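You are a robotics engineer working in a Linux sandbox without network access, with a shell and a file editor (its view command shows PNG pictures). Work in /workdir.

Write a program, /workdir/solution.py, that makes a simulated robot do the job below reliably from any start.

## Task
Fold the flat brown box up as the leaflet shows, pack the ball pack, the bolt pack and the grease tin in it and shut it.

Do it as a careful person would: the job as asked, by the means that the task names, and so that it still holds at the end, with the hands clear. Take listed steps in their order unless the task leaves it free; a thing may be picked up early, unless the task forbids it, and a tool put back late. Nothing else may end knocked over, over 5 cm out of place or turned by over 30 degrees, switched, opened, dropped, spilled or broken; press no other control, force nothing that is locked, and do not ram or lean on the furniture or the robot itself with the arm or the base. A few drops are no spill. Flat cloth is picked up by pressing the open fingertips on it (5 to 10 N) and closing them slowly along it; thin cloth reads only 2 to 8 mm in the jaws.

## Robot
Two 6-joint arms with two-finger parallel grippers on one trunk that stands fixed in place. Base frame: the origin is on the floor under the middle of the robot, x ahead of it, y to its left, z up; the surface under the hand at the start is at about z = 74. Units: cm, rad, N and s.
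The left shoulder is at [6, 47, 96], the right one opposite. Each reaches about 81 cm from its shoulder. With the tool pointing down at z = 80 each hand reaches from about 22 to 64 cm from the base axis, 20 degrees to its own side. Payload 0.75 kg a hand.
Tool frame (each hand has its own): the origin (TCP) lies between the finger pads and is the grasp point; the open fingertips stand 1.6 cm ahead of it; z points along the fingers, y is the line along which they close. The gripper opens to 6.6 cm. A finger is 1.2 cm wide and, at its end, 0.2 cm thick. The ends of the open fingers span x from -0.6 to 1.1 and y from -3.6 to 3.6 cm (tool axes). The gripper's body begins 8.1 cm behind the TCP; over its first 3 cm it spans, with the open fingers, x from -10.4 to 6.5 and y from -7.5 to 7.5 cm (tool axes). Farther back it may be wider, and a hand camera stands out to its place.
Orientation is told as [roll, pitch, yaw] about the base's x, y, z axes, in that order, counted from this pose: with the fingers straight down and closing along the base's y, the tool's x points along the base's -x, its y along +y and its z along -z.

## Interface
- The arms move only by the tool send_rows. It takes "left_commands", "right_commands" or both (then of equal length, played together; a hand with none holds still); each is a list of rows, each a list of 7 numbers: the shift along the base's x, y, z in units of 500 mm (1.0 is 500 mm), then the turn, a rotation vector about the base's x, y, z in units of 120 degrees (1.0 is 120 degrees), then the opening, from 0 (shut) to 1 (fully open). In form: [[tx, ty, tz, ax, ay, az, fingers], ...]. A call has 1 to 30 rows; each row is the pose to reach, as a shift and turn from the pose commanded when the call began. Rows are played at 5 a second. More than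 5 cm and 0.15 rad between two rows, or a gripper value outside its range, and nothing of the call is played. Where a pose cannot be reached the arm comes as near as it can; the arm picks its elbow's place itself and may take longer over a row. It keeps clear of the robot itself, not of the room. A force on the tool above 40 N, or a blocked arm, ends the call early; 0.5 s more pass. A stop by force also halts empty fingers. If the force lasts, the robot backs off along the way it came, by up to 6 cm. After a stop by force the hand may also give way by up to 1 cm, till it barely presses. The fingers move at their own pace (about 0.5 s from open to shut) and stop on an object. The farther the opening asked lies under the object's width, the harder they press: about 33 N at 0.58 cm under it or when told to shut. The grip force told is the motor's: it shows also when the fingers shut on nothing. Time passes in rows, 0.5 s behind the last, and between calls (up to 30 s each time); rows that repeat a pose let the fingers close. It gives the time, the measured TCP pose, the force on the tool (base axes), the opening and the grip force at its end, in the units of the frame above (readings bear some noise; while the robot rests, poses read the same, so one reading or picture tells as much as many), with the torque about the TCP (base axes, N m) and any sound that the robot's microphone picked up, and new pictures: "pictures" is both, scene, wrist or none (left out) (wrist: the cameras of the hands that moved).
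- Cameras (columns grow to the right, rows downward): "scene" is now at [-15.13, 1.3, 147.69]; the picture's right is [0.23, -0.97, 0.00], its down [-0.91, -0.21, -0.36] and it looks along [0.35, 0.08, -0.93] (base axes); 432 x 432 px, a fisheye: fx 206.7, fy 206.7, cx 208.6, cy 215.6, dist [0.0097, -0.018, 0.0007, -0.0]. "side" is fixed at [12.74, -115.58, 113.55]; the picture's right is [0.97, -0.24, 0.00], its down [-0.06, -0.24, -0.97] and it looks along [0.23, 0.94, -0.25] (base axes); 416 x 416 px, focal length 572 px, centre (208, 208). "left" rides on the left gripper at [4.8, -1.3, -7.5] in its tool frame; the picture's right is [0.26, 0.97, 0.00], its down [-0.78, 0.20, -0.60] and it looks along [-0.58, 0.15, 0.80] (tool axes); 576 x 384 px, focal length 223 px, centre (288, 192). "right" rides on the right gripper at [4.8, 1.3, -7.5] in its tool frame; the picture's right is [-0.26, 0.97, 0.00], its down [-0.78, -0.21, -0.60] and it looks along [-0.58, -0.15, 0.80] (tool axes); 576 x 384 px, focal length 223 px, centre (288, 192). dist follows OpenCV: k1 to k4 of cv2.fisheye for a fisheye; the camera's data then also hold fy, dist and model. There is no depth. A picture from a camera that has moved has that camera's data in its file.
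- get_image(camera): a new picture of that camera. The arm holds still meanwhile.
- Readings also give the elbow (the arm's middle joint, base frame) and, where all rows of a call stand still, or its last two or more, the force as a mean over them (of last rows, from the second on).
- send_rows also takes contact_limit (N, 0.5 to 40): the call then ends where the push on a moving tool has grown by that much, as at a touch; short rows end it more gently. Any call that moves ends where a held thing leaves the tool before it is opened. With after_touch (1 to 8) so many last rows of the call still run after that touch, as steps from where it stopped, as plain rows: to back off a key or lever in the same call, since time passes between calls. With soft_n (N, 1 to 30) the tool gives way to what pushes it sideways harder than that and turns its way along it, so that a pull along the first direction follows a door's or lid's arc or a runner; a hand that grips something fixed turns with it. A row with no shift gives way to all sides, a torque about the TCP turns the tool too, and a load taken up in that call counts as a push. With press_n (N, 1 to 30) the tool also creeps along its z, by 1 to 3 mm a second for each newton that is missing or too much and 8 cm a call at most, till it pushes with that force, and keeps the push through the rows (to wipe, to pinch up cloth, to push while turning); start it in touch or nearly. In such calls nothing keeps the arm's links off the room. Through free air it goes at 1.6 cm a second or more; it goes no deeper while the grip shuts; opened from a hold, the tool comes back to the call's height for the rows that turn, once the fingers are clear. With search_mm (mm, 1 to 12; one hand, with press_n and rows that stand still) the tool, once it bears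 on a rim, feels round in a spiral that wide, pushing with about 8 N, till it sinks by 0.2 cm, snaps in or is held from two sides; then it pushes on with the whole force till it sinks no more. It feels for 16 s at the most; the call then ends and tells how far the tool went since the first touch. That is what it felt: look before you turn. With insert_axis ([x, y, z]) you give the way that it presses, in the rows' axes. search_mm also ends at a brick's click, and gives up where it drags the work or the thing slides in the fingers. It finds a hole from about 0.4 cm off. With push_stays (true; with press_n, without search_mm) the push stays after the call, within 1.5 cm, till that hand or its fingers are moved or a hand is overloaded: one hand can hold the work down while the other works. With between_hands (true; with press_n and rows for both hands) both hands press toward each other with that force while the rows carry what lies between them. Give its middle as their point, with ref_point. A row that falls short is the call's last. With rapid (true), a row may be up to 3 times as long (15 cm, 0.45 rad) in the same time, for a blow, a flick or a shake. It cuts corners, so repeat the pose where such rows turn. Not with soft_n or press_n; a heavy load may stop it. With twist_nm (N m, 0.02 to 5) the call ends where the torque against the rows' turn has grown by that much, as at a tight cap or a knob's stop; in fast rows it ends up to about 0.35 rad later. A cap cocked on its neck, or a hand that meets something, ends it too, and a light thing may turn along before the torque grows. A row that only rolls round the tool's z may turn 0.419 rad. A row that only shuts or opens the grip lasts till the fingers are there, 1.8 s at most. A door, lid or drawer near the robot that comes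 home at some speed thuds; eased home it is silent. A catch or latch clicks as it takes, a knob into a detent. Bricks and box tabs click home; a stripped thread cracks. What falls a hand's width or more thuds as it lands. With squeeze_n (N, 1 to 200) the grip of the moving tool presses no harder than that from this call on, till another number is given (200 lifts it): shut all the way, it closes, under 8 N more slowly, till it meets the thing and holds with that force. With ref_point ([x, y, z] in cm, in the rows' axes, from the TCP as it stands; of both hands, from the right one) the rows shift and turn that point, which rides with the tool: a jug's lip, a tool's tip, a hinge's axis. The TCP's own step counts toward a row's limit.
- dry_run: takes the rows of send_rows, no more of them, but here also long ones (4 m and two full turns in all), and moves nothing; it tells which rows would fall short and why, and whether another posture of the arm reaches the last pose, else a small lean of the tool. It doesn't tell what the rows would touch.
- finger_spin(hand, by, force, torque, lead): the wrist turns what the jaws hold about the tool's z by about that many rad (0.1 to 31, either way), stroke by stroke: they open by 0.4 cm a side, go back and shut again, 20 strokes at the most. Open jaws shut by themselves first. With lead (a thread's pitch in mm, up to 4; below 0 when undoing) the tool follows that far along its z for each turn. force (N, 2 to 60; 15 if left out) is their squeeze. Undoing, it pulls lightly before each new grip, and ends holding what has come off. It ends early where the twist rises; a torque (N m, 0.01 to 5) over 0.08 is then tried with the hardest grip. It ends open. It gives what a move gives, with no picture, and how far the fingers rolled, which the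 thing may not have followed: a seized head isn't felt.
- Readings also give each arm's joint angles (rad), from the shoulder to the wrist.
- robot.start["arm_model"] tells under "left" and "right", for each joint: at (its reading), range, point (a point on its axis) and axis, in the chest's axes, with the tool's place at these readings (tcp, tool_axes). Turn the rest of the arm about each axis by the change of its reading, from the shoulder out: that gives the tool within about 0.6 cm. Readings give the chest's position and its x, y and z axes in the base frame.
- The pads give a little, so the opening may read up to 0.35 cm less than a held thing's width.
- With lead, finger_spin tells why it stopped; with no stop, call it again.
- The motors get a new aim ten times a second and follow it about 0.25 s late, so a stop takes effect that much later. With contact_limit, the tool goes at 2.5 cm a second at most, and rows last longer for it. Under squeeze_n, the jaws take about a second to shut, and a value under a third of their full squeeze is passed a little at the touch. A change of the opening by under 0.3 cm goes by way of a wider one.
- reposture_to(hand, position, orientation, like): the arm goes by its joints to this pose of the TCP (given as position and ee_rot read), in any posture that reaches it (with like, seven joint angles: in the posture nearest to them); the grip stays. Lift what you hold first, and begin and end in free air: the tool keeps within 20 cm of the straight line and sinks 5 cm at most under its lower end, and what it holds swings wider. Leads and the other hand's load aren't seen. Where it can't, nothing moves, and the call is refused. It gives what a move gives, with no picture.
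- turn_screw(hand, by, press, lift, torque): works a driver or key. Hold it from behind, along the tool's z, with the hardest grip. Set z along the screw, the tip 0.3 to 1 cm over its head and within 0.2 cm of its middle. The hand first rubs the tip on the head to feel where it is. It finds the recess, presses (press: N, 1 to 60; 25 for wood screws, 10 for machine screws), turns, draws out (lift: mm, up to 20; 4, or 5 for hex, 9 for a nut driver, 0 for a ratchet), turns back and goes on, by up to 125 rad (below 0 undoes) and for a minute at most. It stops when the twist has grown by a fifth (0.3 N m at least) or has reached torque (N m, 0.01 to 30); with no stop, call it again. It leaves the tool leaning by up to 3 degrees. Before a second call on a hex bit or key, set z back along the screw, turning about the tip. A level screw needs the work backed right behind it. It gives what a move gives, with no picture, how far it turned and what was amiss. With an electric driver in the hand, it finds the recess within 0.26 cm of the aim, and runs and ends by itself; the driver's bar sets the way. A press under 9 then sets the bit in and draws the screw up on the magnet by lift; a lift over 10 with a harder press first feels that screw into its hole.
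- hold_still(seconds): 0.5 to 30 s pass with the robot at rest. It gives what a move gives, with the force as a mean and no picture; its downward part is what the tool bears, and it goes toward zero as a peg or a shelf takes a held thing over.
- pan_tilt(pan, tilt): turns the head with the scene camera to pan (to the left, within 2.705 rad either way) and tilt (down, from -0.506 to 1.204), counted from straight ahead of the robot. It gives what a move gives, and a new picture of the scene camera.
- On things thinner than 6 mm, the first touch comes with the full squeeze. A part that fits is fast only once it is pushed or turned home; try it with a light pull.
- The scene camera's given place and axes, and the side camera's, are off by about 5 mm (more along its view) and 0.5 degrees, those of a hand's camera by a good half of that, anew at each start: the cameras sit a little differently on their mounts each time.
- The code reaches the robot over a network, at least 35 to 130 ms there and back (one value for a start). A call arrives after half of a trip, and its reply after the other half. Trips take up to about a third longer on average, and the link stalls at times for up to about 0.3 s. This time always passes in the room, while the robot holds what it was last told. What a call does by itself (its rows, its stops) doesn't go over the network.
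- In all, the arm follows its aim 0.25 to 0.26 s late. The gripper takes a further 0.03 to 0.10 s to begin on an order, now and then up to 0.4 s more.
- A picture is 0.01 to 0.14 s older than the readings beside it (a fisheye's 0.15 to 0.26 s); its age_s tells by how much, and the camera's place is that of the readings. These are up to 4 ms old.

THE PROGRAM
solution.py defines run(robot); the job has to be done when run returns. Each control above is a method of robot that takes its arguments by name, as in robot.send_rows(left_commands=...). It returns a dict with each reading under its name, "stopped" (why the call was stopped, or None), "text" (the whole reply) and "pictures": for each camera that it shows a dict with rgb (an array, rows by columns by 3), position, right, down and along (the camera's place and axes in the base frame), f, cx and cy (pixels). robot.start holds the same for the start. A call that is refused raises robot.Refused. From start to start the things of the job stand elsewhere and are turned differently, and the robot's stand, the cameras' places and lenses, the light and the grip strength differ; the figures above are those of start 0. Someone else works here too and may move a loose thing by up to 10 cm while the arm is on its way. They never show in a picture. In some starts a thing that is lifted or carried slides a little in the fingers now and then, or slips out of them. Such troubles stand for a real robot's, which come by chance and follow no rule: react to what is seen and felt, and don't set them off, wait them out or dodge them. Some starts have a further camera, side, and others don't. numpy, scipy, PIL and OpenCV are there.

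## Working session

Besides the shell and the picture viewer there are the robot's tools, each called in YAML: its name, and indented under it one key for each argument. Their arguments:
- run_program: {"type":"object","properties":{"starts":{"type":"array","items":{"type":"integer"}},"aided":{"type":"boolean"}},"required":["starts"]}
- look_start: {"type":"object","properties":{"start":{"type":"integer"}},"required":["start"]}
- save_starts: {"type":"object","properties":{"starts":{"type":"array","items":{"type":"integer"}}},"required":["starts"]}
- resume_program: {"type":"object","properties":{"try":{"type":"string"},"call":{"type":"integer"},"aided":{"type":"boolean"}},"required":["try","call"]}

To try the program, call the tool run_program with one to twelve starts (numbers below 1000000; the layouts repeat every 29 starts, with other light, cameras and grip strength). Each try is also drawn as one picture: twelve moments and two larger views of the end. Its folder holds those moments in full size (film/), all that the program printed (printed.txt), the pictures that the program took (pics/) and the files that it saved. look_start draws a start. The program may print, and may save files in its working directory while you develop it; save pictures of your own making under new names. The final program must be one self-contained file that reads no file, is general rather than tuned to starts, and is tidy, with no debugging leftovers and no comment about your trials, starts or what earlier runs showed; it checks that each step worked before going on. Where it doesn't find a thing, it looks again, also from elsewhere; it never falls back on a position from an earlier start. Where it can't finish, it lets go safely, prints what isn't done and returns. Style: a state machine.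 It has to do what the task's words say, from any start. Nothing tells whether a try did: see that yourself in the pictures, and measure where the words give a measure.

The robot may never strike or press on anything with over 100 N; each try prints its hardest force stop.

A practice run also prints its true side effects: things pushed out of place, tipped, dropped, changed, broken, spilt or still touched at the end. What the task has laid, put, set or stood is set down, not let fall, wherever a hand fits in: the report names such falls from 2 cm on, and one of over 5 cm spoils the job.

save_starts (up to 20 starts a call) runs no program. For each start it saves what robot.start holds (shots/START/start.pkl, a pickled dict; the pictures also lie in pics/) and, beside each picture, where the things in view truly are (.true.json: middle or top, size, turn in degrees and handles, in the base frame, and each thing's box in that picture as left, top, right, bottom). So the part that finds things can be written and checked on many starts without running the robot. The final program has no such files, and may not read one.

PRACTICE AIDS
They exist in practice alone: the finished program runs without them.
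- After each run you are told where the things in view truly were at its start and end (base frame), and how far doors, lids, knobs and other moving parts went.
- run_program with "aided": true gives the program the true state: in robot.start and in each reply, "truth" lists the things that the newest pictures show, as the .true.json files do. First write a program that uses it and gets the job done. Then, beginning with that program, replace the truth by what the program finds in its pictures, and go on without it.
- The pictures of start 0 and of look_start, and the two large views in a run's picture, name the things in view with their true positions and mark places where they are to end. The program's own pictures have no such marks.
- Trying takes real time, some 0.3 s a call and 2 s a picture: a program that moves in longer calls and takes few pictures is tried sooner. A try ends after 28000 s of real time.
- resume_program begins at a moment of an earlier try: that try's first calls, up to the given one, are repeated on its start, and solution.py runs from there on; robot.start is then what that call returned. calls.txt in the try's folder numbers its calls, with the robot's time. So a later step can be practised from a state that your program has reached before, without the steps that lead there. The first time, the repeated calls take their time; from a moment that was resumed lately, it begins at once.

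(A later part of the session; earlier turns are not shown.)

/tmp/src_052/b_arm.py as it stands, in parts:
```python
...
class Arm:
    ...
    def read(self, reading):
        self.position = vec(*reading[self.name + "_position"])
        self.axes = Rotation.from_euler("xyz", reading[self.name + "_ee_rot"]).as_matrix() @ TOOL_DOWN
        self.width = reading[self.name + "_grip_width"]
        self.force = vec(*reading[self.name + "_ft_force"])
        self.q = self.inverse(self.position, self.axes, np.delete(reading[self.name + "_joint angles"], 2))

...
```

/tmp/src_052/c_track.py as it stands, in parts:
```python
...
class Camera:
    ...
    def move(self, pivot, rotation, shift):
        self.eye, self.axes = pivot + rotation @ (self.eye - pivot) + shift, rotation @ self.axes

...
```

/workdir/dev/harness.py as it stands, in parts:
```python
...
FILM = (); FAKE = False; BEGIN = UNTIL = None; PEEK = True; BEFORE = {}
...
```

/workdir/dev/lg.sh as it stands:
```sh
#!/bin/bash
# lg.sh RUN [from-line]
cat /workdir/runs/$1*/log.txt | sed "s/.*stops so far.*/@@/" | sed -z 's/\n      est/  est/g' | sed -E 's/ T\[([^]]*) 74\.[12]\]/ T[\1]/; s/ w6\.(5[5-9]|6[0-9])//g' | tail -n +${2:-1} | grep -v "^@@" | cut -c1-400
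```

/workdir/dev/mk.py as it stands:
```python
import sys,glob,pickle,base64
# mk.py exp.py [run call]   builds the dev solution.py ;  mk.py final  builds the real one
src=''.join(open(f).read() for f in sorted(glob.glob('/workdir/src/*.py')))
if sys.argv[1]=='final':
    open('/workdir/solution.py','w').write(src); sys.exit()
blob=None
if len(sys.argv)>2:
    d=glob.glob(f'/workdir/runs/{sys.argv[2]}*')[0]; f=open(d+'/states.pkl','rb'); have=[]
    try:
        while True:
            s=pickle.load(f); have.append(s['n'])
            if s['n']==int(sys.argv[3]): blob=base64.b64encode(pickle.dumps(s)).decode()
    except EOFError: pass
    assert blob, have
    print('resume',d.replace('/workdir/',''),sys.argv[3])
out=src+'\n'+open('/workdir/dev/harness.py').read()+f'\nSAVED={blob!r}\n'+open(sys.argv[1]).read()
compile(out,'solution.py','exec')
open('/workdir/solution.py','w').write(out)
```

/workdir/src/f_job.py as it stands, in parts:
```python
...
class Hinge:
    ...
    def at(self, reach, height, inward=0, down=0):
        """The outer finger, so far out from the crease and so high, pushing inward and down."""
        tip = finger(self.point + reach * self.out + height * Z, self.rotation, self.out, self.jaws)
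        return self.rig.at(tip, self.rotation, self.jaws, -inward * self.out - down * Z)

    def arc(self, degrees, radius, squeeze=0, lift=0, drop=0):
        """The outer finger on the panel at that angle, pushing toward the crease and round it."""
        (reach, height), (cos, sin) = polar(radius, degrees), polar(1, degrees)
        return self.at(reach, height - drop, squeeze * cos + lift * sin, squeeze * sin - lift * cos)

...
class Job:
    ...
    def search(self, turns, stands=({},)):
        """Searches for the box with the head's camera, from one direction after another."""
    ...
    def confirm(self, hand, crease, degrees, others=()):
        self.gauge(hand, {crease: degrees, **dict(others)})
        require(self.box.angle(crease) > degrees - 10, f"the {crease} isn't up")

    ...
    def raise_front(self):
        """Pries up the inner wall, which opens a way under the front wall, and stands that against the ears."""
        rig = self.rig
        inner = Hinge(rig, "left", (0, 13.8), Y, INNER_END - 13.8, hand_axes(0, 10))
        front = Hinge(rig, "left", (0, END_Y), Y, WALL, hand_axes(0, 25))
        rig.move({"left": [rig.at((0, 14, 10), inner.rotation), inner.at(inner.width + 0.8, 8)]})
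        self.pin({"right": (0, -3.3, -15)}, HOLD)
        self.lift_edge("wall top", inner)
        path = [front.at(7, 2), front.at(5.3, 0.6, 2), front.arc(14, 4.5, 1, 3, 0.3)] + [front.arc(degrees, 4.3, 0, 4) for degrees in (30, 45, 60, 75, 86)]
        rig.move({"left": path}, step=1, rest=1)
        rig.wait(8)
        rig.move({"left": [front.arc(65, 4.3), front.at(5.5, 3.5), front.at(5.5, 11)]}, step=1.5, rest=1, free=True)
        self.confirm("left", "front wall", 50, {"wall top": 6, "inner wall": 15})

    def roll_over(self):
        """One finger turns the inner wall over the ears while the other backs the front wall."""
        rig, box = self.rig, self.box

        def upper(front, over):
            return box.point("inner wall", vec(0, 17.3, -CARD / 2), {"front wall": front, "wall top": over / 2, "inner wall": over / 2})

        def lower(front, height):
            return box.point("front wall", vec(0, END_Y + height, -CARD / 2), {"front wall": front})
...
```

```bash
cd /workdir; dev/lg.sh 053_start18 | awk '/== fold in the front ears/,0' | cut -c1-260 | head -130
```

```text
== fold in the front ears 136 t=234
137 t=238 |l [-0.01 10.60 1.91] d[-0.01 0.10 -0.09] e0.1 F[1 -2 2] |r [-0.25 -20.18 1.90] d[-0.25 -0.18 0.03] e0.2 F[-0 -0 3]
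139 see left 1 est[40.2 -5.7] 1.0 T[40.2 -6.0] 1 FS=91/90 NS=89/89 FFE=-35/-37 NFE=-25/-25 FBE=85/86 NBE=84/85
139 see right 1 est[40.2 -5.7] 1.3 T[40.2 -6.0] 1 FS=91/90 NS=89/89 FFE=-35/-37 NFE=-25/-25 FBE=85/86 NBE=85/85
140 t=240 |l [0.29 10.40 0.57] d[0.29 -0.10 0.07] e0.4 F[2 -3 9] |r [0.00 -19.95 0.24] d[0.00 0.05 -0.13] e0.3 F[-2 0 6]
141 t=243 |l [-2.57 17.21 0.56] d[0.11 0.07 0.06] e0.5 F[4 -5 6] |r [-2.65 -13.52 0.25] d[0.17 -0.16 -0.12] e0.6 F[-0 -6 7]
142 t=245 |l [-0.08 10.54 8.30] d[0.27 0.12 -0.20] e0.4 F[-1 1 -4] |r [0.18 -19.88 8.16] d[-0.00 0.19 -0.21] e0.4 F[0 0 -4]
145 see left 1 est[37.7 0.4] 1.7 T[37.6 0.2] 2 FS=91/90 NS=90/89 FFE=-35/-37 NFE=-25/-25 FBE=84/86 NBE=85/85
145 see right 1 est[37.7 0.5] 1.8 T[37.6 0.2] 2 FS=91/90 NS=90/89 FFE=-35/-37 NFE=-25/-25 FBE=84/86 NBE=85/85
145 see scene 1 est[37.6 0.5] 1.8 T[37.6 0.2] 2 FS=91/90 NS=90/89 FFE=-35/-37 NFE=-25/-25 FBE=86/86 NBE=85/85
146 t=247 |r [0.00 -16.01 1.83] d[0.00 -0.01 -0.04] e0.1 F[1 1 2]
147 see right 1 est[37.6 0.5] 1.8 T[37.6 0.2] 2 FS=91/90 NS=90/89 FFE=-35/-37 NFE=-25/-25 FBE=86/86 NBE=85/85
148 t=249 |r [-0.08 -16.18 0.24] d[-0.08 -0.18 -0.13] e0.3 F[3 2 10]
149 t=251 |l [9.08 11.38 6.70] d[0.04 0.02 0.05] e0.2 F[1 -0 2] w5.48
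150 see left 1 est[37.8 0.4] 1.7 T[37.6 0.2] 2 FS=91/90 NS=90/89 FFE=-35/-37 NFE=-25/-25 FBE=86/86 NBE=85/85
151 t=253 |l [9.10 11.37 3.58] d[0.02 0.00 0.03] e0.3 F[-5 4 1] w5.48
152 t=254 |l [9.15 11.25 3.60] d[0.05 -0.11 0.02] e0.3 F[-4 5 1] w0.21
154 t=261 |l [6.76 4.91 3.69] d[-0.01 0.06 0.05] e0.6 F[-8 9 2] w0.21
156 t=272 |l [5.06 8.06 3.57] d[0.06 -0.05 0.10] e0.5 F[6 -7 -3] w0.21
157 t=273 |l [4.96 8.13 3.55] d[-0.04 0.01 0.08] e0.6 F[3 -3 -3] w2.52
158 t=274 |l [4.82 8.31 9.02] d[-0.07 0.20 -0.05] e0.6 F[-0 -0 -4] w2.52
159 t=279 |l [-9.10 11.17 6.81] d[0.09 -0.20 0.18] e0.5 F[1 -1 1] w5.53
160 see left 1 est[37.6 0.4] 1.4 T[37.7 0.2] 1 FS=91/91 NS=90/89 FFE=84/86 NFE=-24/-25 FBE=86/86 NBE=85/85
161 t=281 |l [-9.31 11.36 3.61] d[-0.13 -0.00 0.07] e0.2 F[1 -1 2] w5.53
162 t=282 |l [-9.27 11.44 3.46] d[0.04 0.08 -0.15] e0.4 F[2 -1 5] w0.23
164 t=290 |l [-6.55 4.64 3.68] d[0.22 -0.21 0.04] e0.6 F[-0 -1 0] w0.23
166 t=300 |l [-4.92 8.08 3.55] d[0.17 -0.03 -0.02] e0.1 F[3 -5 -3] w0.22
167 t=301 |l [-4.96 8.14 3.57] d[0.13 0.02 0.00] e0.3 F[4 -4 -3] w2.50
168 t=303 |l [-5.06 8.22 9.13] d[0.08 0.11 -0.04] e0.6 F[-0 0 -4] w2.50
169 see left 1 est[37.5 0.4] 1.2 T[37.6 0.2] 1 FS=91/91 NS=90/89 FFE=84/86 NFE=84/85 FBE=85/86 NBE=85/85
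170 t=305 |r [0.28 -15.98 9.45] d[-0.06 -0.10 0.07] e0.3 F[1 -0 -3]
171 peek scene est[37.5 0.4] 1.2 T[37.6 0.2] 1 FS=91/91 NS=90/89 FFE=84/86 NFE=84/85 FBE=85/86 NBE=85/85
== fold up the front wall 171 t=305
172 t=306 |l [0.02 16.65 8.54] d[0.02 -0.10 -0.03] e0.4 F[5 -5 -2]
173 t=308 |r [-0.13 -3.22 1.79] d[-0.13 0.08 -0.13] e0.5 F[0 -0 2]
174 see right 0 est[37.5 0.4] 1.2 T[37.6 0.2] 1 FS=91/91 NS=90/89 FFE=84/86 NFE=84/85 FBE=85/86 NBE=85/85
175 t=310 |r [0.18 -3.51 0.36] d[0.18 -0.21 -0.05] e0.3 F[2 3 23]
176 t=312 |l [0.08 16.50 1.79] d[0.08 -0.05 0.01] e0.3 F[-2 2 1]
177 see left 1 est[37.4 0.5] 1.4 T[37.6 0.2] 1 FS=91/91 NS=90/89 FFE=84/86 NFE=84/85 FBE=85/86 NBE=85/85
178 t=315 |l [-0.12 15.85 0.71] d[-0.12 -0.10 0.14] e1.2 F[-5 22 12] |r [0.19 -3.65 0.36] d[0.19 -0.25 -0.06] e0.4 F[3 -4 23]
179 t=319 |l [0.03 15.07 3.55] d[0.03 0.04 -0.05] e2.0 F[-3 19 3]
179 pry 13 0 -> 0.07
180 t=320 |l [-0.19 16.62 3.96] d[-0.19 -0.13 -0.11] e0.2 F[5 -5 -3] w6.52 |r [0.20 -3.71 0.35] d[0.20 -0.31 -0.07] e0.6 F[-2 -1 24]
181 t=322 |l [-0.19 16.67 1.75] d[-0.19 0.12 -0.02] e0.4 F[-3 4 1] w6.52
182 see left 1 est[37.4 0.4] 1.5 T[37.6 0.1] 1 FS=91/91 NS=90/89 FFE=84/86 NFE=84/85 FBE=85/85 NBE=85/85 WT=6/0 IW=-0/4
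183 t=324 |l [-0.01 15.87 0.71] d[-0.01 -0.08 0.14] e1.5 F[-6 15 10] |r [0.23 -3.60 0.34] d[0.21 -0.33 -0.07] e0.6 F[-1 -5 23]
184 t=328 |l [0.12 15.08 3.06] d[0.12 0.06 0.07] e1.6 F[-2 15 0]
184 pry 8 0.6 -> 0.15
185 t=330 |l [0.18 13.35 4.63] d[0.18 -0.06 0.18] e0.8 F[1 6 0] |r [0.25 -3.70 0.33] d[0.23 -0.43 -0.09] e0.8 F[-2 -0 25]
186 t=334 |l [0.40 5.53 5.76] d[0.40 0.07 0.08] e0.9 F[-2 9 1]
188 t=346 |l [-0.03 10.67 12.27] d[-0.03 0.01 -0.13] e0.4 F[-1 0 -4]
189 favours {'front wall': 20.0, 'wall top': 2.4000000000000004, 'inner wall': 6.0} {'front wall': 5.0, 'wall top': 0.6000000000000001, 'inner wall': 1.5} -> 0.6
189 favours {'front wall': 35.0, 'wall top': 4.199999999999999, 'inner wall': 10.5} {'front wall': 20.0, 'wall top': 2.4000000000000004, 'inner wall': 6.0} -> 0.69
189 favours {'front wall': 50, 'wall top': 6, 'inner wall': 15} {'front wall': 35.0, 'wall top': 4.199999999999999, 'inner wall': 10.5} -> 0.83
189 see left 1 est[37.7 0.3] 1.2 T[37.7 -0.1] 1 FS=91/90 NS=90/88 FFE=84/87 NFE=84/85 FBE=85/85 NBE=85/85 FW=48/48 WT=6/1 IW=16/21
190 peek scene est[37.7 0.3] 1.2 T[37.7 -0.1] 1 FS=91/90 NS=90/88 FFE=84/87 NFE=84/85 FBE=85/85 NBE=85/85 FW=48/48 WT=6/1 IW=16/21
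== roll the front wall over the ears 190 t=346
191 t=349 |l [0.02 16.19 5.75] d[0.02 0.00 -0.09] e0.3 F[-3 2 3] w5.00
192 t=353 |l [0.18 7.35 5.91] d[0.18 0.19 -0.12] e0.3 F[-4 4 5] w4.86
193 t=355 |l [0.02 6.58 4.17] d[0.02 -0.13 0.15] e0.5 F[-2 3 5] w4.16
194 t=357 |r [0.31 -14.07 10.08] d[0.31 -0.07 0.08] e0.6 F[3 3 -2]
195 t=358 |l [-0.01 6.70 3.41] d[-0.01 -0.19 0.23] e0.7 F[-4 4 6] w3.32
196 peek scene est[37.7 0.3] 1.2 T[37.7 -0.5] 1 FS=91/89 NS=90/87 FFE=84/90 NFE=84/90 FBE=85/85 NBE=85/85 FW=58/90 WT=58/17 IW=58/117
== lock its tabs 196 t=358
197 t=361 |l [-0.18 6.72 0.89] d[-0.18 -0.00 -0.11] e0.3 F[-1 2 4] w3.83
198 t=363 |l [-0.02 7.71 0.90] d[-0.02 -0.09 -0.10] e0.3 F[5 -7 -3] w3.73
199 t=364 |l [0.01 6.09 0.64] d[0.01 -0.07 -0.06] e0.2 F[-2 5 1] w4.57
200 t=367 |l [-0.05 6.80 2.31] d[-0.05 -1.00 1.31] e2.0 F[2 -7 6] w0.78
201 t=370 |l [0.08 7.45 1.82] d[0.08 -0.35 0.72] e1.2 F[0 -2 2] w1.43
202 t=371 |l [0.19 7.68 1.72] d[0.19 -0.32 0.72] e0.9 F[4 -5 -1] w5.05
203 t=375 |l [1.00 7.75 7.15] d[1.00 -0.00 0.65] e3.0 F[3 -1 3] w1.30
204 t=378 |l [0.79 8.83 4.60] d[0.79 1.08 -1.00] e3.1 F[4 0 0] w1.43
205 t=380 |l [0.52 7.91 10.70] d[0.52 0.16 0.10] e1.2 F[2 -1 -3] w1.43
== TROUBLE lock its tabs 205 the tabs didn't click home
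206 t=382 |l [-0.22 7.47 10.77] d[-0.74 -0.44 0.06] e2.4 F[2 -3 -2] w3.42
207   ! heard: thud
207 t=383 |l [-0.36 7.67 14.72] d[-0.89 -0.24 0.02] e2.6 F[-0 1 -3] w3.45
208   ! heard: thud
208 t=384 |l [-2.19 11.71 15.82] d[-0.80 -0.24 -0.18] e2.4 F[4 -6 -1] w3.45
209 t=386 |r [0.22 -14.21 10.28] d[-0.09 -0.15 0.20] e0.1 F[3 1 -1]
210 t=387 |r [0.13 -14.78 14.03] d[-0.16 0.07 0.05] e0.1 F[0 1 -4]
211 t=388 |r [-1.91 -18.72 16.06] d[-0.12 0.10 0.06] e0.3 F[4 3 -1]
212 t=393 |l [-1.71 29.64 21.70] d[-0.64 -0.10 -0.30] e2.3 F[5 -3 0] w6.42 |r [-2.45 -38.24 21.92] d[-0.02 0.00 -0.08] e0.2 F[5 1 1]
213 search -> 1.0
213 see scene -1 est[59.5 18.5] 49.2 T[22.0 53.4 0.2] 18 FS=91/89 NS=90/90 FFE=84/86 NFE=84/86 FBE=85/85 NBE=85/84 FW=58/-1 WT=58/4 IW=58/44 BW=0/-3
214   ! right hand out of reach, approached as far as the arm can: row 12 (row 12: the arm is stretched; short by 1.0 cm and 0.035 rad)
214 STOP a hand fell short
214 t=398 |l [7.04 15.84 16.12] d[0.00 0.00 0.00] e0.0 F[-5 7 -1] w6.42 |r [-27.51 -12.68 11.59] d[0.00 0.00 0.00] e0.0 F[-4 1 2]
215 t=400 |l [7.08 15.78 16.14] d[0.04 -0.06 0.02] e0.0 F[-4 6 -1] w6.42
216 t=401 |l [8.03 16.17 19.64] d[0.31 -0.11 -0.37] e0.9 F[-0 0 -3] w6.42
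217 t=402 |l [9.84 20.28 19.75] d[0.40 -0.14 -0.26] e1.1 F[4 -7 0] w6.42
218 t=404 |r [-28.12 -12.44 9.52] d[-0.61 0.24 -2.06] e2.8 F[4 -2 -2]
219 t=406 |r [-33.27 -11.14 7.98] d[-5.77 2.26 -7.52] e18.8 F[-0 -0 1]
220 t=408 |r [-32.48 -13.79 14.71] d[-0.65 0.71 -1.29] e1.8 F[-0 -0 -2]
221 t=410 |l [-6.65 25.34 21.87] d[0.02 0.04 -0.13] e0.5 F[2 -6 0] w6.42 |r [-57.65 -19.10 22.47] d[0.46 0.08 0.47] e1.5 F[5 -2 1]
222 search -> 1.0
222 see scene -1 est[59.5 18.5] 45.2 T[22.0 53.4 0.2] 18 FS=91/89 NS=90/90 FFE=84/86 NFE=84/86 FBE=85/85 NBE=85/84 FW=58/-1 WT=58/4 IW=58/44 BW=0/-3
223   ! right hand out of reach, approached as far as the arm can: row 11 (row 11: the arm is stretched; short by 0.7 cm and 0.017 rad)
223 STOP a hand fell short
223 t=415 |l [6.15 16.10 16.42] d[0.00 0.00 0.00] e0.0 F[-5 6 -1] w6.42 |r [-25.86 -14.79 11.61] d[0.00 0.00 0.00] e0.0 F[-5 0 -1]
224 t=416 |l [6.18 16.09 16.43] d[0.03 -0.02 0.01] e0.1 F[-5 5 -1] w6.42
225 t=418 |l [7.03 16.59 19.98] d[0.25 -0.01 -0.33] e0.8 F[0 0 -2] w6.42
226 t=419 |l [8.52 20.65 20.00] d[0.31 -0.18 -0.31] e1.1 F[5 -6 0] w6.42
227 t=421 |r [-25.56 -14.78 12.21] d[0.29 0.00 0.60] e1.1 F[-1 -0 1]
228 t=423 |r [-31.25 -14.00 8.65] d[-5.36 1.48 -6.88] e16.6 F[4 0 -0]
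229 t=424 |r [-30.45 -16.35 15.92] d[-0.32 0.54 -0.08] e0.5 F[-0 0 -3]
230 t=427 |l [-8.48 24.95 22.30] d[-0.06 0.18 0.30] e0.4 F[2 -6 1] w6.42 |r [-56.05 -23.37 22.48] d[0.58 -0.19 0.48] e1.4 F[4 -1 1]
231 search -> 0.0
232 search -> 1.0
232 see scene -1 est[59.5 19.0] 49.2 T[22.0 53.4 0.2] 18 FS=91/89 NS=90/90 FFE=84/86 NFE=84/86 FBE=85/85 NBE=85/84 FW=58/-1 WT=58/4 IW=58/44 BW=0/-3
233   ! right hand out of reach, approached as far as the arm can: row 14 (row 14: joint 2 at its end (1 is at the shoulder); short by 1.3 cm and 0.105 rad)
233 STOP a hand fell short
233 t=433 |l [7.55 15.20 16.13] d[0.00 0.00 0.00] e0.0 F[-3 7 -1] w6.42 |r [-30.28 -11.53 7.14] d[0.00 0.00 0.00] e0.0 F[4 -1 -4]
234 t=435 |l [7.52 15.18 16.17] d[-0.02 -0.03 0.05] e0.5 F[-4 4 -0] w6.42
235 t=437 |l [8.52 15.69 19.75] d[0.31 0.02 -0.26] e1.0 F[0 0 -4] w6.42
236 t=438 |l [10.43 19.64 19.84] d[0.51 -0.16 -0.18] e1.2 F[5 -7 0] w6.42
237 t=440 |r [-30.45 -11.41 6.73] d[-0.17 0.12 -0.41] e0.6 F[4 0 -3]
238   ! right hand out of reach, approached as far as the arm can: row 3 (row 3: joint 2 at its end (1 is at the shoulder); short by 1.9 cm and 0.122 rad)
238 STOP a hand fell short
238 t=441 |r [-33.61 -10.56 5.72] d[0.00 0.00 0.00] e0.0 F[-10 2 1]
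239 t=443 |r [-34.77 -13.71 14.97] d[-0.62 -0.22 -1.03] e1.3 F[0 2 -4]
240 t=445 |l [-6.97 25.35 22.35] d[0.08 0.38 0.35] e0.5 F[2 -6 1] w6.42 |r [-58.12 -19.52 22.40] d[0.37 -0.01 0.40] e1.0 F[4 -2 0]
241 search -> 1.0
241 see scene -1 est[59.5 19.0] 45.2 T[22.0 53.4 0.2] 18 FS=91/89 NS=90/90 FFE=84/86 NFE=84/86 FBE=85/85 NBE=85/84 FW=58/-1 WT=58/4 IW=58/44 BW=0/-3
242   ! right hand out of reach, approached as far as the arm can: row 13 (row 13: joint 2 at its end (1 is at the shoulder); short by 0.3 cm and 0.017 rad)
242 STOP a hand fell short
242 t=450 |l [6.29 15.79 16.40] d[0.00 0.00 0.00] e0.0 F[-3 3 0] w6.42 |r [-28.27 -14.06 8.72] d[0.00 0.00 0.00] e0.0 F[-5 -0 1]
243 t=452 |l [6.37 15.71 16.38] d[0.08 -0.08 -0.02] e0.4 F[-2 3 1] w6.42
244 t=454 |l [7.15 16.41 20.01] d[0.23 0.11 -0.28] e0.9 F[-1 0 -3] w6.42
245 t=455 |l [8.77 20.54 20.06] d[0.43 0.00 -0.23] e1.4 F[5 -7 1] w6.42
```

View /workdir/runs/053_start18/film.png

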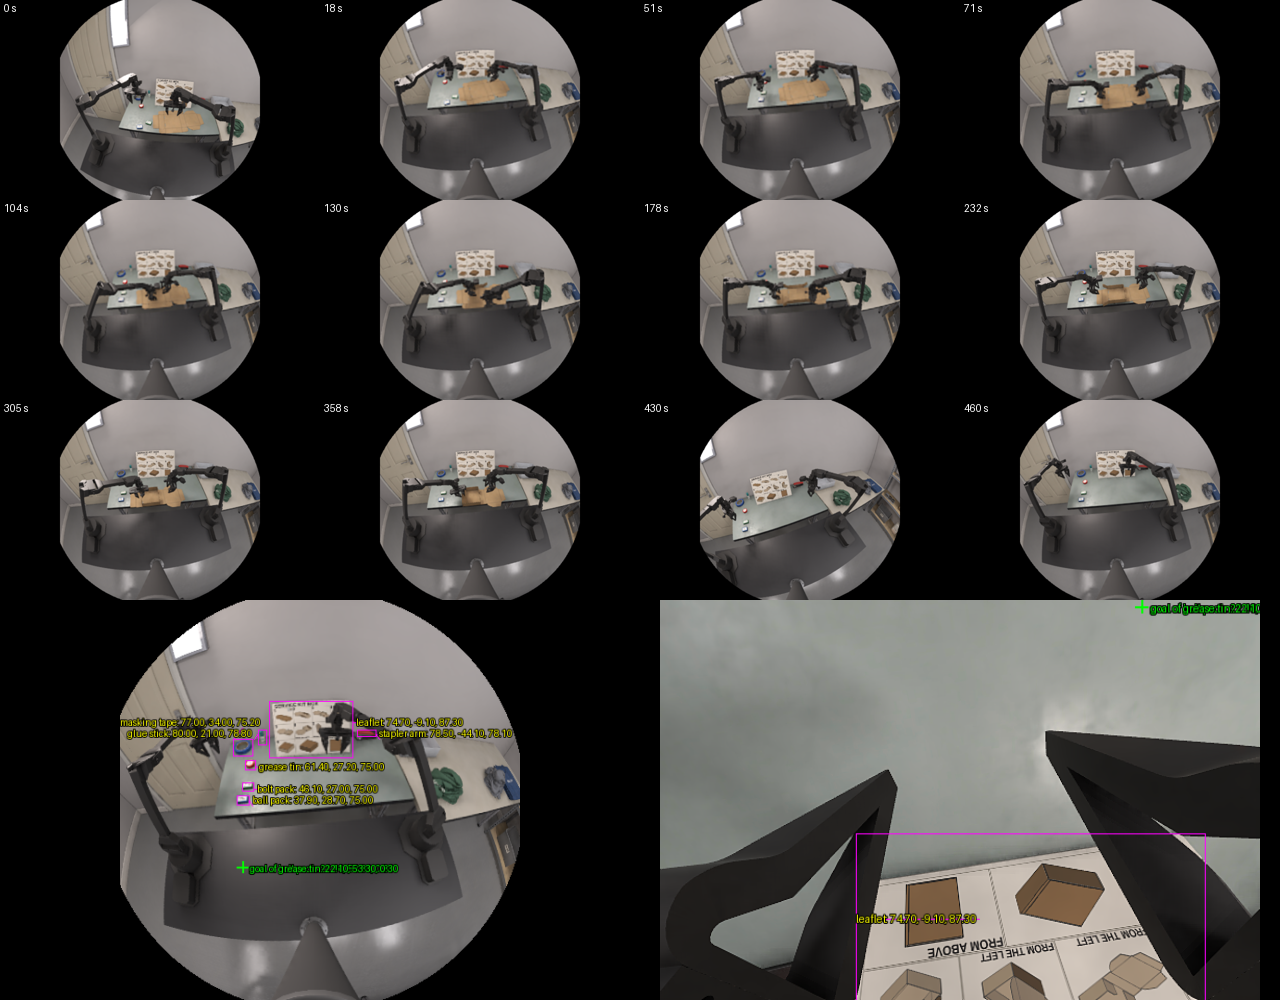

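```bash
cd /workdir; for d in runs/052_* runs/053_*; do r=${d#runs/}; echo -n "$r: "; cat $d/log.txt | awk '/== fold up the front wall/,/== fold the far wing/' | python3 -c "
import sys,re
L=sys.stdin.read().split('\n'); o=[]
for i,l in enumerate(L):
    if ' pry ' in l: o.append('pry'+l.split('->')[1])
    if ('see left' in l or 'peek' in l) and ('IW' in l or 'WT' in l):
        g=lambda k:(re.search(k+r'=\S+/(\S+)',l) or [0,'0'])[1]
        o.append(('P' if 'peek' in l else '')+'(%s %s %s)'%(g('FW'),g('WT'),g('IW')))
    m=re.match(r'\d+ t=\d+ \|l \[\S+ (\S+) (\S+)\].* w(\S+)$',l)
print(' '.join(o[:9]))
"; done
```

```text
052_start10: pry 1.15 (0 3 15) pry 1.77 (50 4 18) P(50 4 18) P(89 80 49) (90 90 90) P(90 90 90)
052_start11: pry 0.42 (0 2 15) pry 1.61 (51 2 18) P(51 2 18) P(90 89 37) (90 89 90) P(90 89 90)
052_start13: pry 0.15 (0 1 13) pry 1.5 (51 2 17) P(51 2 17) P(90 90 38) (90 89 90) P(90 89 90)
052_start14: pry 0.29 (0 -0 5) pry 0.37 (46 1 19) P(46 1 19) P(90 81 47) (90 90 89) P(90 90 89)
052_start15: pry 2.27 (0 4 11) pry 1.66 (51 5 12) P(51 5 12) P(88 96 25) (90 90 89) P(90 90 89)
052_start16: pry 0.51 (0 -0 8) pry 1.15 (50 3 18) P(50 3 18) P(87 89 38) (90 89 90) P(90 89 90)
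052_start5: pry 1.32 (0 2 16) pry 1.69 (51 3 17) P(51 3 17) P(87 84 45) (90 89 90) P(90 89 90)
052_start6: pry 2.14 (0 5 8) pry 1.63 (50 6 9) P(50 6 9) P(90 98 24) (90 90 89) P(90 90 89)
053_start0: pry 0.34 (0 2 15) pry 1.57 (48 2 17) P(48 2 17) P(90 89 40) (90 88 92) P(90 88 92)
053_start1: pry 0.22 (0 -0 5) pry 0.24 (48 3 20) P(48 3 20) P(90 70 62) (90 87 92) P(90 87 92)
053_start12: pry 0.14 (0 0 4) pry 0.18 (48 6 13) P(48 6 13) P(90 96 26) (90 90 90) P(90 90 90)
053_start17: pry 1.79 (0 5 10) pry 1.69 (48 6 12) P(48 6 12) P(90 97 27) (90 90 89) P(90 90 89)
053_start18: pry 0.07 (0 0 4) pry 0.15 (48 1 21) P(48 1 21) P(90 17 117)
053_start19: pry 2.11 (0 7 7) pry 1.9 (51 8 8) P(51 8 8) P(89 98 22) (90 90 90) P(90 90 90)
053_start2: pry 1.18 (0 4 14) pry 1.61 (51 5 15) P(51 5 15) P(90 91 34) (90 90 90) P(90 90 90)
053_start3: pry 2.5 (0 3 15) pry 1.77 (51 4 16) P(51 4 16) P(88 95 34) (90 90 89) P(90 90 89)
053_start4: pry 2.18 (0 5 10) pry 1.46 (50 6 12) P(50 6 12) P(89 97 27) (90 90 89) P(90 90 89)
053_start7: pry 0.89 (0 2 15) pry 1.69 (48 3 16) P(48 3 16) P(90 92 33) (90 90 90) P(90 90 90)
053_start8: pry 2.28 (0 6 7) pry 1.55 (51 11 9) P(51 11 9) P(90 98 22) (90 91 89) P(90 91 89)
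053_start9: pry 3.81 pry 0.58 (0 -1 3) pry 0.42 (48 7 10) P(48 7 10) P(88 95 24) (90 90 89) P(90 90 89)
```

```bash
cd /workdir; dev/lg.sh 053_start12 | awk '/== fold up the front wall/,/== fold the far wing/' | cut -c1-200 | grep -v favours; dev/lg.sh 053_start1/ 2>/dev/null | head -0; cat runs/053_start1/log.txt | awk '/== roll the front/,/== fold the far wing/' | cut -c1-200 | grep -v "favours\|stops so"
```

```text
== fold up the front wall 164 t=299
165 t=300 |l [0.04 16.79 8.65] d[0.04 0.04 0.08] e0.3 F[4 -4 -2]
166 t=302 |r [-0.02 -3.27 1.98] d[-0.02 0.03 0.06] e0.4 F[1 -0 2]
167 see right 0 est[37.5 0.7] 2.0 T[38.5 0.5] 2 FS=91/92 NS=89/89 FFE=88/85 NFE=84/85 FBE=86/86 NBE=85/85
168 t=304 |r [-0.02 -3.40 0.26] d[-0.02 -0.10 -0.15] e0.5 F[1 2 22]
169 t=306 |l [-0.06 16.71 1.83] d[-0.06 0.16 0.06] e0.2 F[-3 3 2]
170 see left 1 est[37.7 0.6] 1.9 T[38.5 0.5] 2 FS=91/92 NS=89/89 FFE=88/85 NFE=84/85 FBE=86/86 NBE=85/85
171 t=309 |l [-0.12 15.76 0.64] d[-0.12 -0.19 0.07] e0.9 F[-5 21 9] |r [-0.20 -3.30 0.26] d[-0.03 -0.10 -0.15] e0.3 F[4 -3 21]
172 t=313 |l [-0.02 14.96 3.47] d[-0.02 -0.06 -0.12] e1.9 F[-3 19 2]
172 pry 13 0 -> 0.14
173 t=315 |l [0.02 16.63 3.94] d[0.02 -0.12 -0.14] e0.2 F[5 -5 -2] w6.54 |r [-0.19 -3.38 0.26] d[-0.03 -0.19 -0.15] e0.5 F[1 2 23]
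174 t=316 |l [0.04 16.56 1.77] d[0.04 0.01 -0.00] e0.4 F[-2 2 3] w6.54
175 see left 1 est[37.7 0.7] 2.0 T[38.5 0.4] 2 FS=91/92 NS=89/89 FFE=88/85 NFE=84/85 FBE=86/86 NBE=85/85 WT=7/0 IW=-0/4
176 t=318 |l [-0.23 15.58 0.62] d[-0.23 -0.37 0.05] e0.5 F[-3 11 6] |r [-0.18 -3.46 0.27] d[-0.04 -0.19 -0.14] e0.5 F[0 -4 22]
177 t=323 |l [-0.11 14.91 2.90] d[-0.11 -0.11 -0.09] e1.4 F[-3 12 -1]
177 pry 8 0.6 -> 0.18
178 t=324 |l [0.09 13.40 4.51] d[0.09 -0.01 0.05] e0.5 F[-0 7 -0] |r [-0.15 -3.55 0.24] d[0.00 -0.28 -0.17] e0.6 F[-1 -0 25]
179 t=328 |l [0.31 5.30 5.91] d[0.31 -0.16 0.23] e0.6 F[-3 8 2]
181 t=340 |l [-0.02 10.65 12.31] d[-0.02 -0.01 -0.09] e0.5 F[-1 0 -4]
182 see left 1 est[37.7 0.4] 1.5 T[38.6 0.3] 2 FS=91/90 NS=89/88 FFE=88/87 NFE=84/86 FBE=86/86 NBE=85/85 FW=49/48 WT=5/6 IW=14/13
183 peek scene est[37.7 0.4] 1.5 T[38.6 0.3] 2 FS=91/90 NS=89/88 FFE=88/87 NFE=84/86 FBE=86/86 NBE=85/85 FW=49/48 WT=5/6 IW=14/13
== roll the front wall over the ears 183 t=340
184 t=343 |l [-0.04 16.12 5.87] d[-0.04 -0.06 0.02] e0.3 F[-4 3 3] w4.96
185 t=346 |l [0.19 7.65 5.86] d[0.19 0.49 -0.16] e0.8 F[-6 7 6] w4.98
186 t=348 |l [0.15 6.77 4.15] d[0.15 0.06 0.13] e0.4 F[-3 4 6] w4.09
187 t=351 |r [0.24 -14.00 9.93] d[0.24 -0.00 -0.07] e0.5 F[6 5 -2]
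188 t=352 |l [0.17 6.74 3.50] d[0.17 -0.15 0.32] e0.3 F[-3 4 5] w3.57
189 peek scene est[37.7 0.4] 1.5 T[38.6 0.3] 2 FS=91/90 NS=89/90 FFE=88/90 NFE=84/90 FBE=86/85 NBE=85/85 FW=58/90 WT=58/96 IW=58/26
== lock its tabs 189 t=352
190 t=354 |l [0.10 6.80 1.26] d[0.10 0.07 0.26] e0.3 F[-1 3 6] w3.36
191 t=356 |l [0.14 7.48 1.40] d[0.14 -0.32 0.40] e0.4 F[3 -3 -0] w2.01
192 t=358 |l [0.25 6.90 0.89] d[0.25 -0.12 0.19] e0.4 F[-2 4 0] w3.09
193 t=361 |l [0.08 7.71 1.07] d[0.08 -0.09 0.07] e0.2 F[4 -6 -2] w0.85
194   ! heard: click, click
194 t=364 |l [-0.10 8.07 0.77] d[-0.10 0.27 -0.33] e0.8 F[3 -3 -3] w0.92
195 t=365 |l [0.10 8.04 0.98] d[0.10 0.04 -0.02] e0.2 F[5 -6 -4] w5.03
196 t=369 |l [0.13 7.81 6.57] d[0.13 0.06 0.07] e0.1 F[1 -1 2] w0.00
197 t=372 |l [-0.10 7.86 5.54] d[-0.10 0.11 -0.06] e0.4 F[-2 3 2] w0.00
198 t=373 |l [-0.09 7.66 10.43] d[-0.08 -0.09 -0.17] e0.3 F[-0 0 -2] w0.00
200 see left 1 est[37.3 0.6] 0.8 T[38.2 0.6] 1 FS=90/90 NS=90/90 FFE=90/90 NFE=90/90 FBE=86/85 NBE=85/85 FW=89/90 WT=89/90 IW=90/90
200 see scene 1 est[37.4 0.6] 1.0 T[38.2 0.6] 1 FS=90/90 NS=90/90 FFE=90/90 NFE=90/90 FBE=87/85 NBE=85/85 FW=89/90 WT=90/90 IW=90/90
201 peek scene est[37.4 0.6] 1.0 T[38.2 0.6] 1 FS=90/90 NS=90/90 FFE=90/90 NFE=90/90 FBE=87/85 NBE=85/85 FW=89/90 WT=90/90 IW=90/90
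== fold the far wing 201 t=373
== roll the front wall over the ears 190 t=350
191 t=353 |l [-0.01 16.01 5.80] d[-0.01 -0.18 -0.05] e0.1 F[-2 2 3] w5.01
192 t=357 |l [0.07 7.59 5.93] d[0.07 0.43 -0.09] e0.2 F[-4 5 4] w4.99
193 t=358 |l [0.17 6.77 4.31] d[0.17 0.06 0.29] e0.6 F[-2 3 6] w4.19
194 t=361 |r [0.09 -14.37 10.34] d[0.09 -0.37 0.34] e0.2 F[4 4 -2] w6.59
195 t=362 |l [0.13 6.86 3.50] d[0.13 -0.04 0.32] e0.7 F[-3 4 6] w3.27
196 peek scene est[37.5 0.2] 0.7 T[38.2 -0.1 74.1] 1 FS=92/90 NS=89/88 FFE=86/90 NFE=84/90 FBE=86/86 NBE=85/85 FW=58/90 WT=58/70 IW=58/62
== lock its tabs 196 t=362
197 t=364 |l [-0.13 6.72 1.35] d[-0.13 -0.01 0.35] e0.6 F[-1 1 4] w3.46
198 t=366 |l [-0.04 7.47 1.47] d[-0.04 -0.33 0.47] e1.2 F[5 -6 0] w1.79
199 t=368 |l [0.16 7.35 0.88] d[0.16 0.22 0.18] e0.1 F[-4 6 4] w2.64
200 t=370 |l [-0.08 7.89 1.23] d[-0.08 0.09 0.23] e0.3 F[-0 -1 -3] w0.81
201   ! heard: click, click
201 t=373 |l [-0.37 8.31 0.64] d[-0.37 0.51 -0.46] e1.1 F[-1 -0 -5] w0.90
202 t=374 |l [-0.09 8.00 1.05] d[-0.09 0.00 0.05] e0.6 F[4 -6 -2] w4.96
203 t=378 |l [0.08 7.95 6.45] d[0.08 0.20 -0.05] e0.5 F[-0 -2 2] w0.00
204 t=381 |l [0.07 7.83 5.63] d[0.07 0.08 0.03] e0.2 F[-1 1 6] w0.00
205 t=383 |l [-0.19 7.78 10.55] d[-0.19 0.03 -0.05] e0.3 F[1 1 -3] w0.00
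207 see left 1 est[37.3 0.7] 0.3 T[37.8 0.7 74.2] 1 FS=90/90 NS=90/90 FFE=90/90 NFE=90/90 FBE=86/85 NBE=85/85 FW=89/90 WT=89/87 IW=90/92
207 see scene 1 est[37.4 0.8] 0.4 T[37.8 0.7 74.2] 1 FS=90/90 NS=90/90 FFE=90/90 NFE=90/90 FBE=86/85 NBE=85/85 FW=89/90 WT=90/87 IW=90/92
208 peek scene est[37.4 0.8] 0.4 T[37.8 0.7 74.2] 1 FS=90/90 NS=90/90 FFE=90/90 NFE=90/90 FBE=86/85 NBE=85/85 FW=89/90 WT=90/87 IW=90/92
== fold the far wing 208 t=383
```

```bash
cd /workdir; python3 - <<'E'
p='src/f_job.py'; s=open(p).read()
old=s[s.index('        rig.move({"left": [front.arc(65, 4.3)'):s.index('    def roll_over')]
new='''        bend = [front.at(0.4, 5.5, 3), front.at(-0.2, 7.2, 3), front.at(-0.8, 6.9, 7, 4), front.at(-1.5, 6.5, 5, 6)]
        rig.move({"left": bend}, step=0.6, rest=2)
        rig.move({"left": [front.at(-0.2, 7.5), front.at(5.5, 7.5), front.at(5.5, 11)]}, step=1.5, rest=1, free=True)
        self.confirm("left", "front wall", 50, {"wall top": 20, "inner wall": 20})

'''
s=s.replace(old,new)
s=s.replace('"""Pries up the inner wall, which opens a way under the front wall, and stands that against the ears."""','''"""Pries up the inner wall, which opens a way under the front wall, and stands that against the ears.

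        The wall top's crease is then bent from close by, or the inner wall's crease would take the whole roll.
        """''')
open(p,'w').write(s)
E
cat > dev/e25.py <<'E'
BEGIN="fold up the front wall"; UNTIL="fold the far wing"; FILM=("fold up the front wall","roll the front wall over the ears","lock its tabs")
E
python3 dev/mk.py dev/e25.py 053_start18 171
```

```text
resume runs/053_start18 171
```

resume_program:
  try: "runs/053_start18"
  call: 171
  aided: true

```text
start 18: the program ran to its end; ended at 458 s after 76 calls; force stops 0; side effects: kit box inner is still touched; picture: runs/054_start18/film.png
truly, at the start (base frame, cm): flat brown box middle [45.2, -8.1, 74.1], turned -172.0 degrees; ball pack middle [33.9, 22.5, 75.0], turned -78.0 degrees; flat brown box inside top [45.2, -8.3, 74.3], turned -172.0 degrees; bolt pack middle [39.7, 14.8, 75.0], turned -101.0 degrees; grease tin middle [61.4, 27.2, 75.0], turned 112.0 degrees; flat brown box right side middle [34.0, -9.7, 74.1], turned to -0.0 degrees (shut 90.0, open 0.0); flat brown box right front ear middle [32.5, 0.9, 74.1], turned to -0.0 degrees (shut 90.0, open 0.0); flat brown box front wall middle [43.7, 2.6, 74.1], turned to -0.0 degrees (shut 90.0, open 0.0); flat brown box wall top middle [43.2, 5.6, 74.1], turned to -0.0 degrees (shut 90.0, open 0.0); flat brown box right back ear middle [35.5, -20.3, 74.1], turned to 0.0 degrees (shut 90.0, open 0.0); flat brown box inner wall middle [42.8, 8.5, 74.1], turned to -0.0 degrees (shut 90.0, open 0.0); flat brown box back wall middle [46.7, -18.8, 74.1], turned to -0.0 degrees (shut 90.0, open 0.0); flat brown box left side middle [56.4, -6.5, 74.1], turned to -0.0 degrees (shut 90.0, open 0.0); flat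 brown box left front ear middle [54.9, 4.1, 74.1], turned to -0.0 degrees (shut 90.0, open 0.0); flat brown box right lid wing middle [38.1, -30.8, 74.1], turned to 0.0 degrees (shut 90.0, open 0.0); flat brown box left back ear middle [57.9, -17.1, 74.1], turned to 0.0 degrees (shut 90.0, open 0.0)
truly, at the end (base frame, cm): flat brown box middle [14.3, -2.1, 37.8], turned 77.0 degrees; ball pack middle [38.0, 28.8, 75.0], turned -90.0 degrees; flat brown box inside top [14.2, -2.1, 37.6], turned 77.0 degrees; bolt pack middle [46.2, 27.1, 75.0], turned -90.0 degrees; grease tin middle [61.4, 27.2, 75.0], turned 112.0 degrees; leaflet middle [74.7, -9.1, 87.3], turned -91.0 degrees; masking tape middle [77.0, 34.0, 75.2], turned -90.0 degrees; glue stick middle [80.0, 21.0, 78.8], turned -90.0 degrees; stapler arm middle [78.5, -44.1, 78.1], turned to -0.0 degrees (shut 0.0, open 9.0)
truly, parts that move: flat brown box right side turns from 90 (shut) to 0 (open) degrees: -0 at the start, -0.4 to 152.9 on the way, 88.6 at the end; flat brown box right front ear turns from 90 (shut) to 0 (open) degrees: -0 at the start, -52.4 to 144.6 on the way, 85.1 at the end; flat brown box front wall turns from 90 (shut) to 0 (open) degrees: -0 at the start, -18.8 to 90.6 on the way, -1.7 at the end; flat brown box wall top turns from 90 (shut) to 0 (open) degrees: -0 at the start, -0.3 to 83.9 on the way, 33.4 at the end; flat brown box right back ear turns from 90 (shut) to 0 (open) degrees: 0 at the start, -52.4 to 144.9 on the way, 84.4 at the end; flat brown box inner wall turns from 90 (shut) to 0 (open) degrees: -0 at the start, -0 to 109.8 on the way, 49.3 at the end; flat brown box back wall turns from 90 (shut) to 0 (open) degrees: -0 at the start, -2.9 to 0.6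 on the way, -0 at the end; flat brown box left side turns from 90 (shut) to 0 (open) degrees: -0 at the start, -0 to 158.1 on the way, 88.6 at the end
Trouble in 'lock its tabs': the tabs didn't click home
Trouble in 'roll the front wall over the ears': a hand fell short
Trouble in 'roll the front wall over the ears': a hand fell short
Trouble in 'roll the front wall over the ears': a hand fell short
Trouble in 'roll the front wall over the ears': a hand fell short
Not done: roll the front wall over the ears, lock its tabs, fold the far wing, fold the near wing, fold the flap, raise the lid, pack the ball pack, pack the bolt pack, pack the grease tin, tip the lid over, tuck in the wings, tuck in the flap, press the lid shut, take the hands away and see that it stays shut
```

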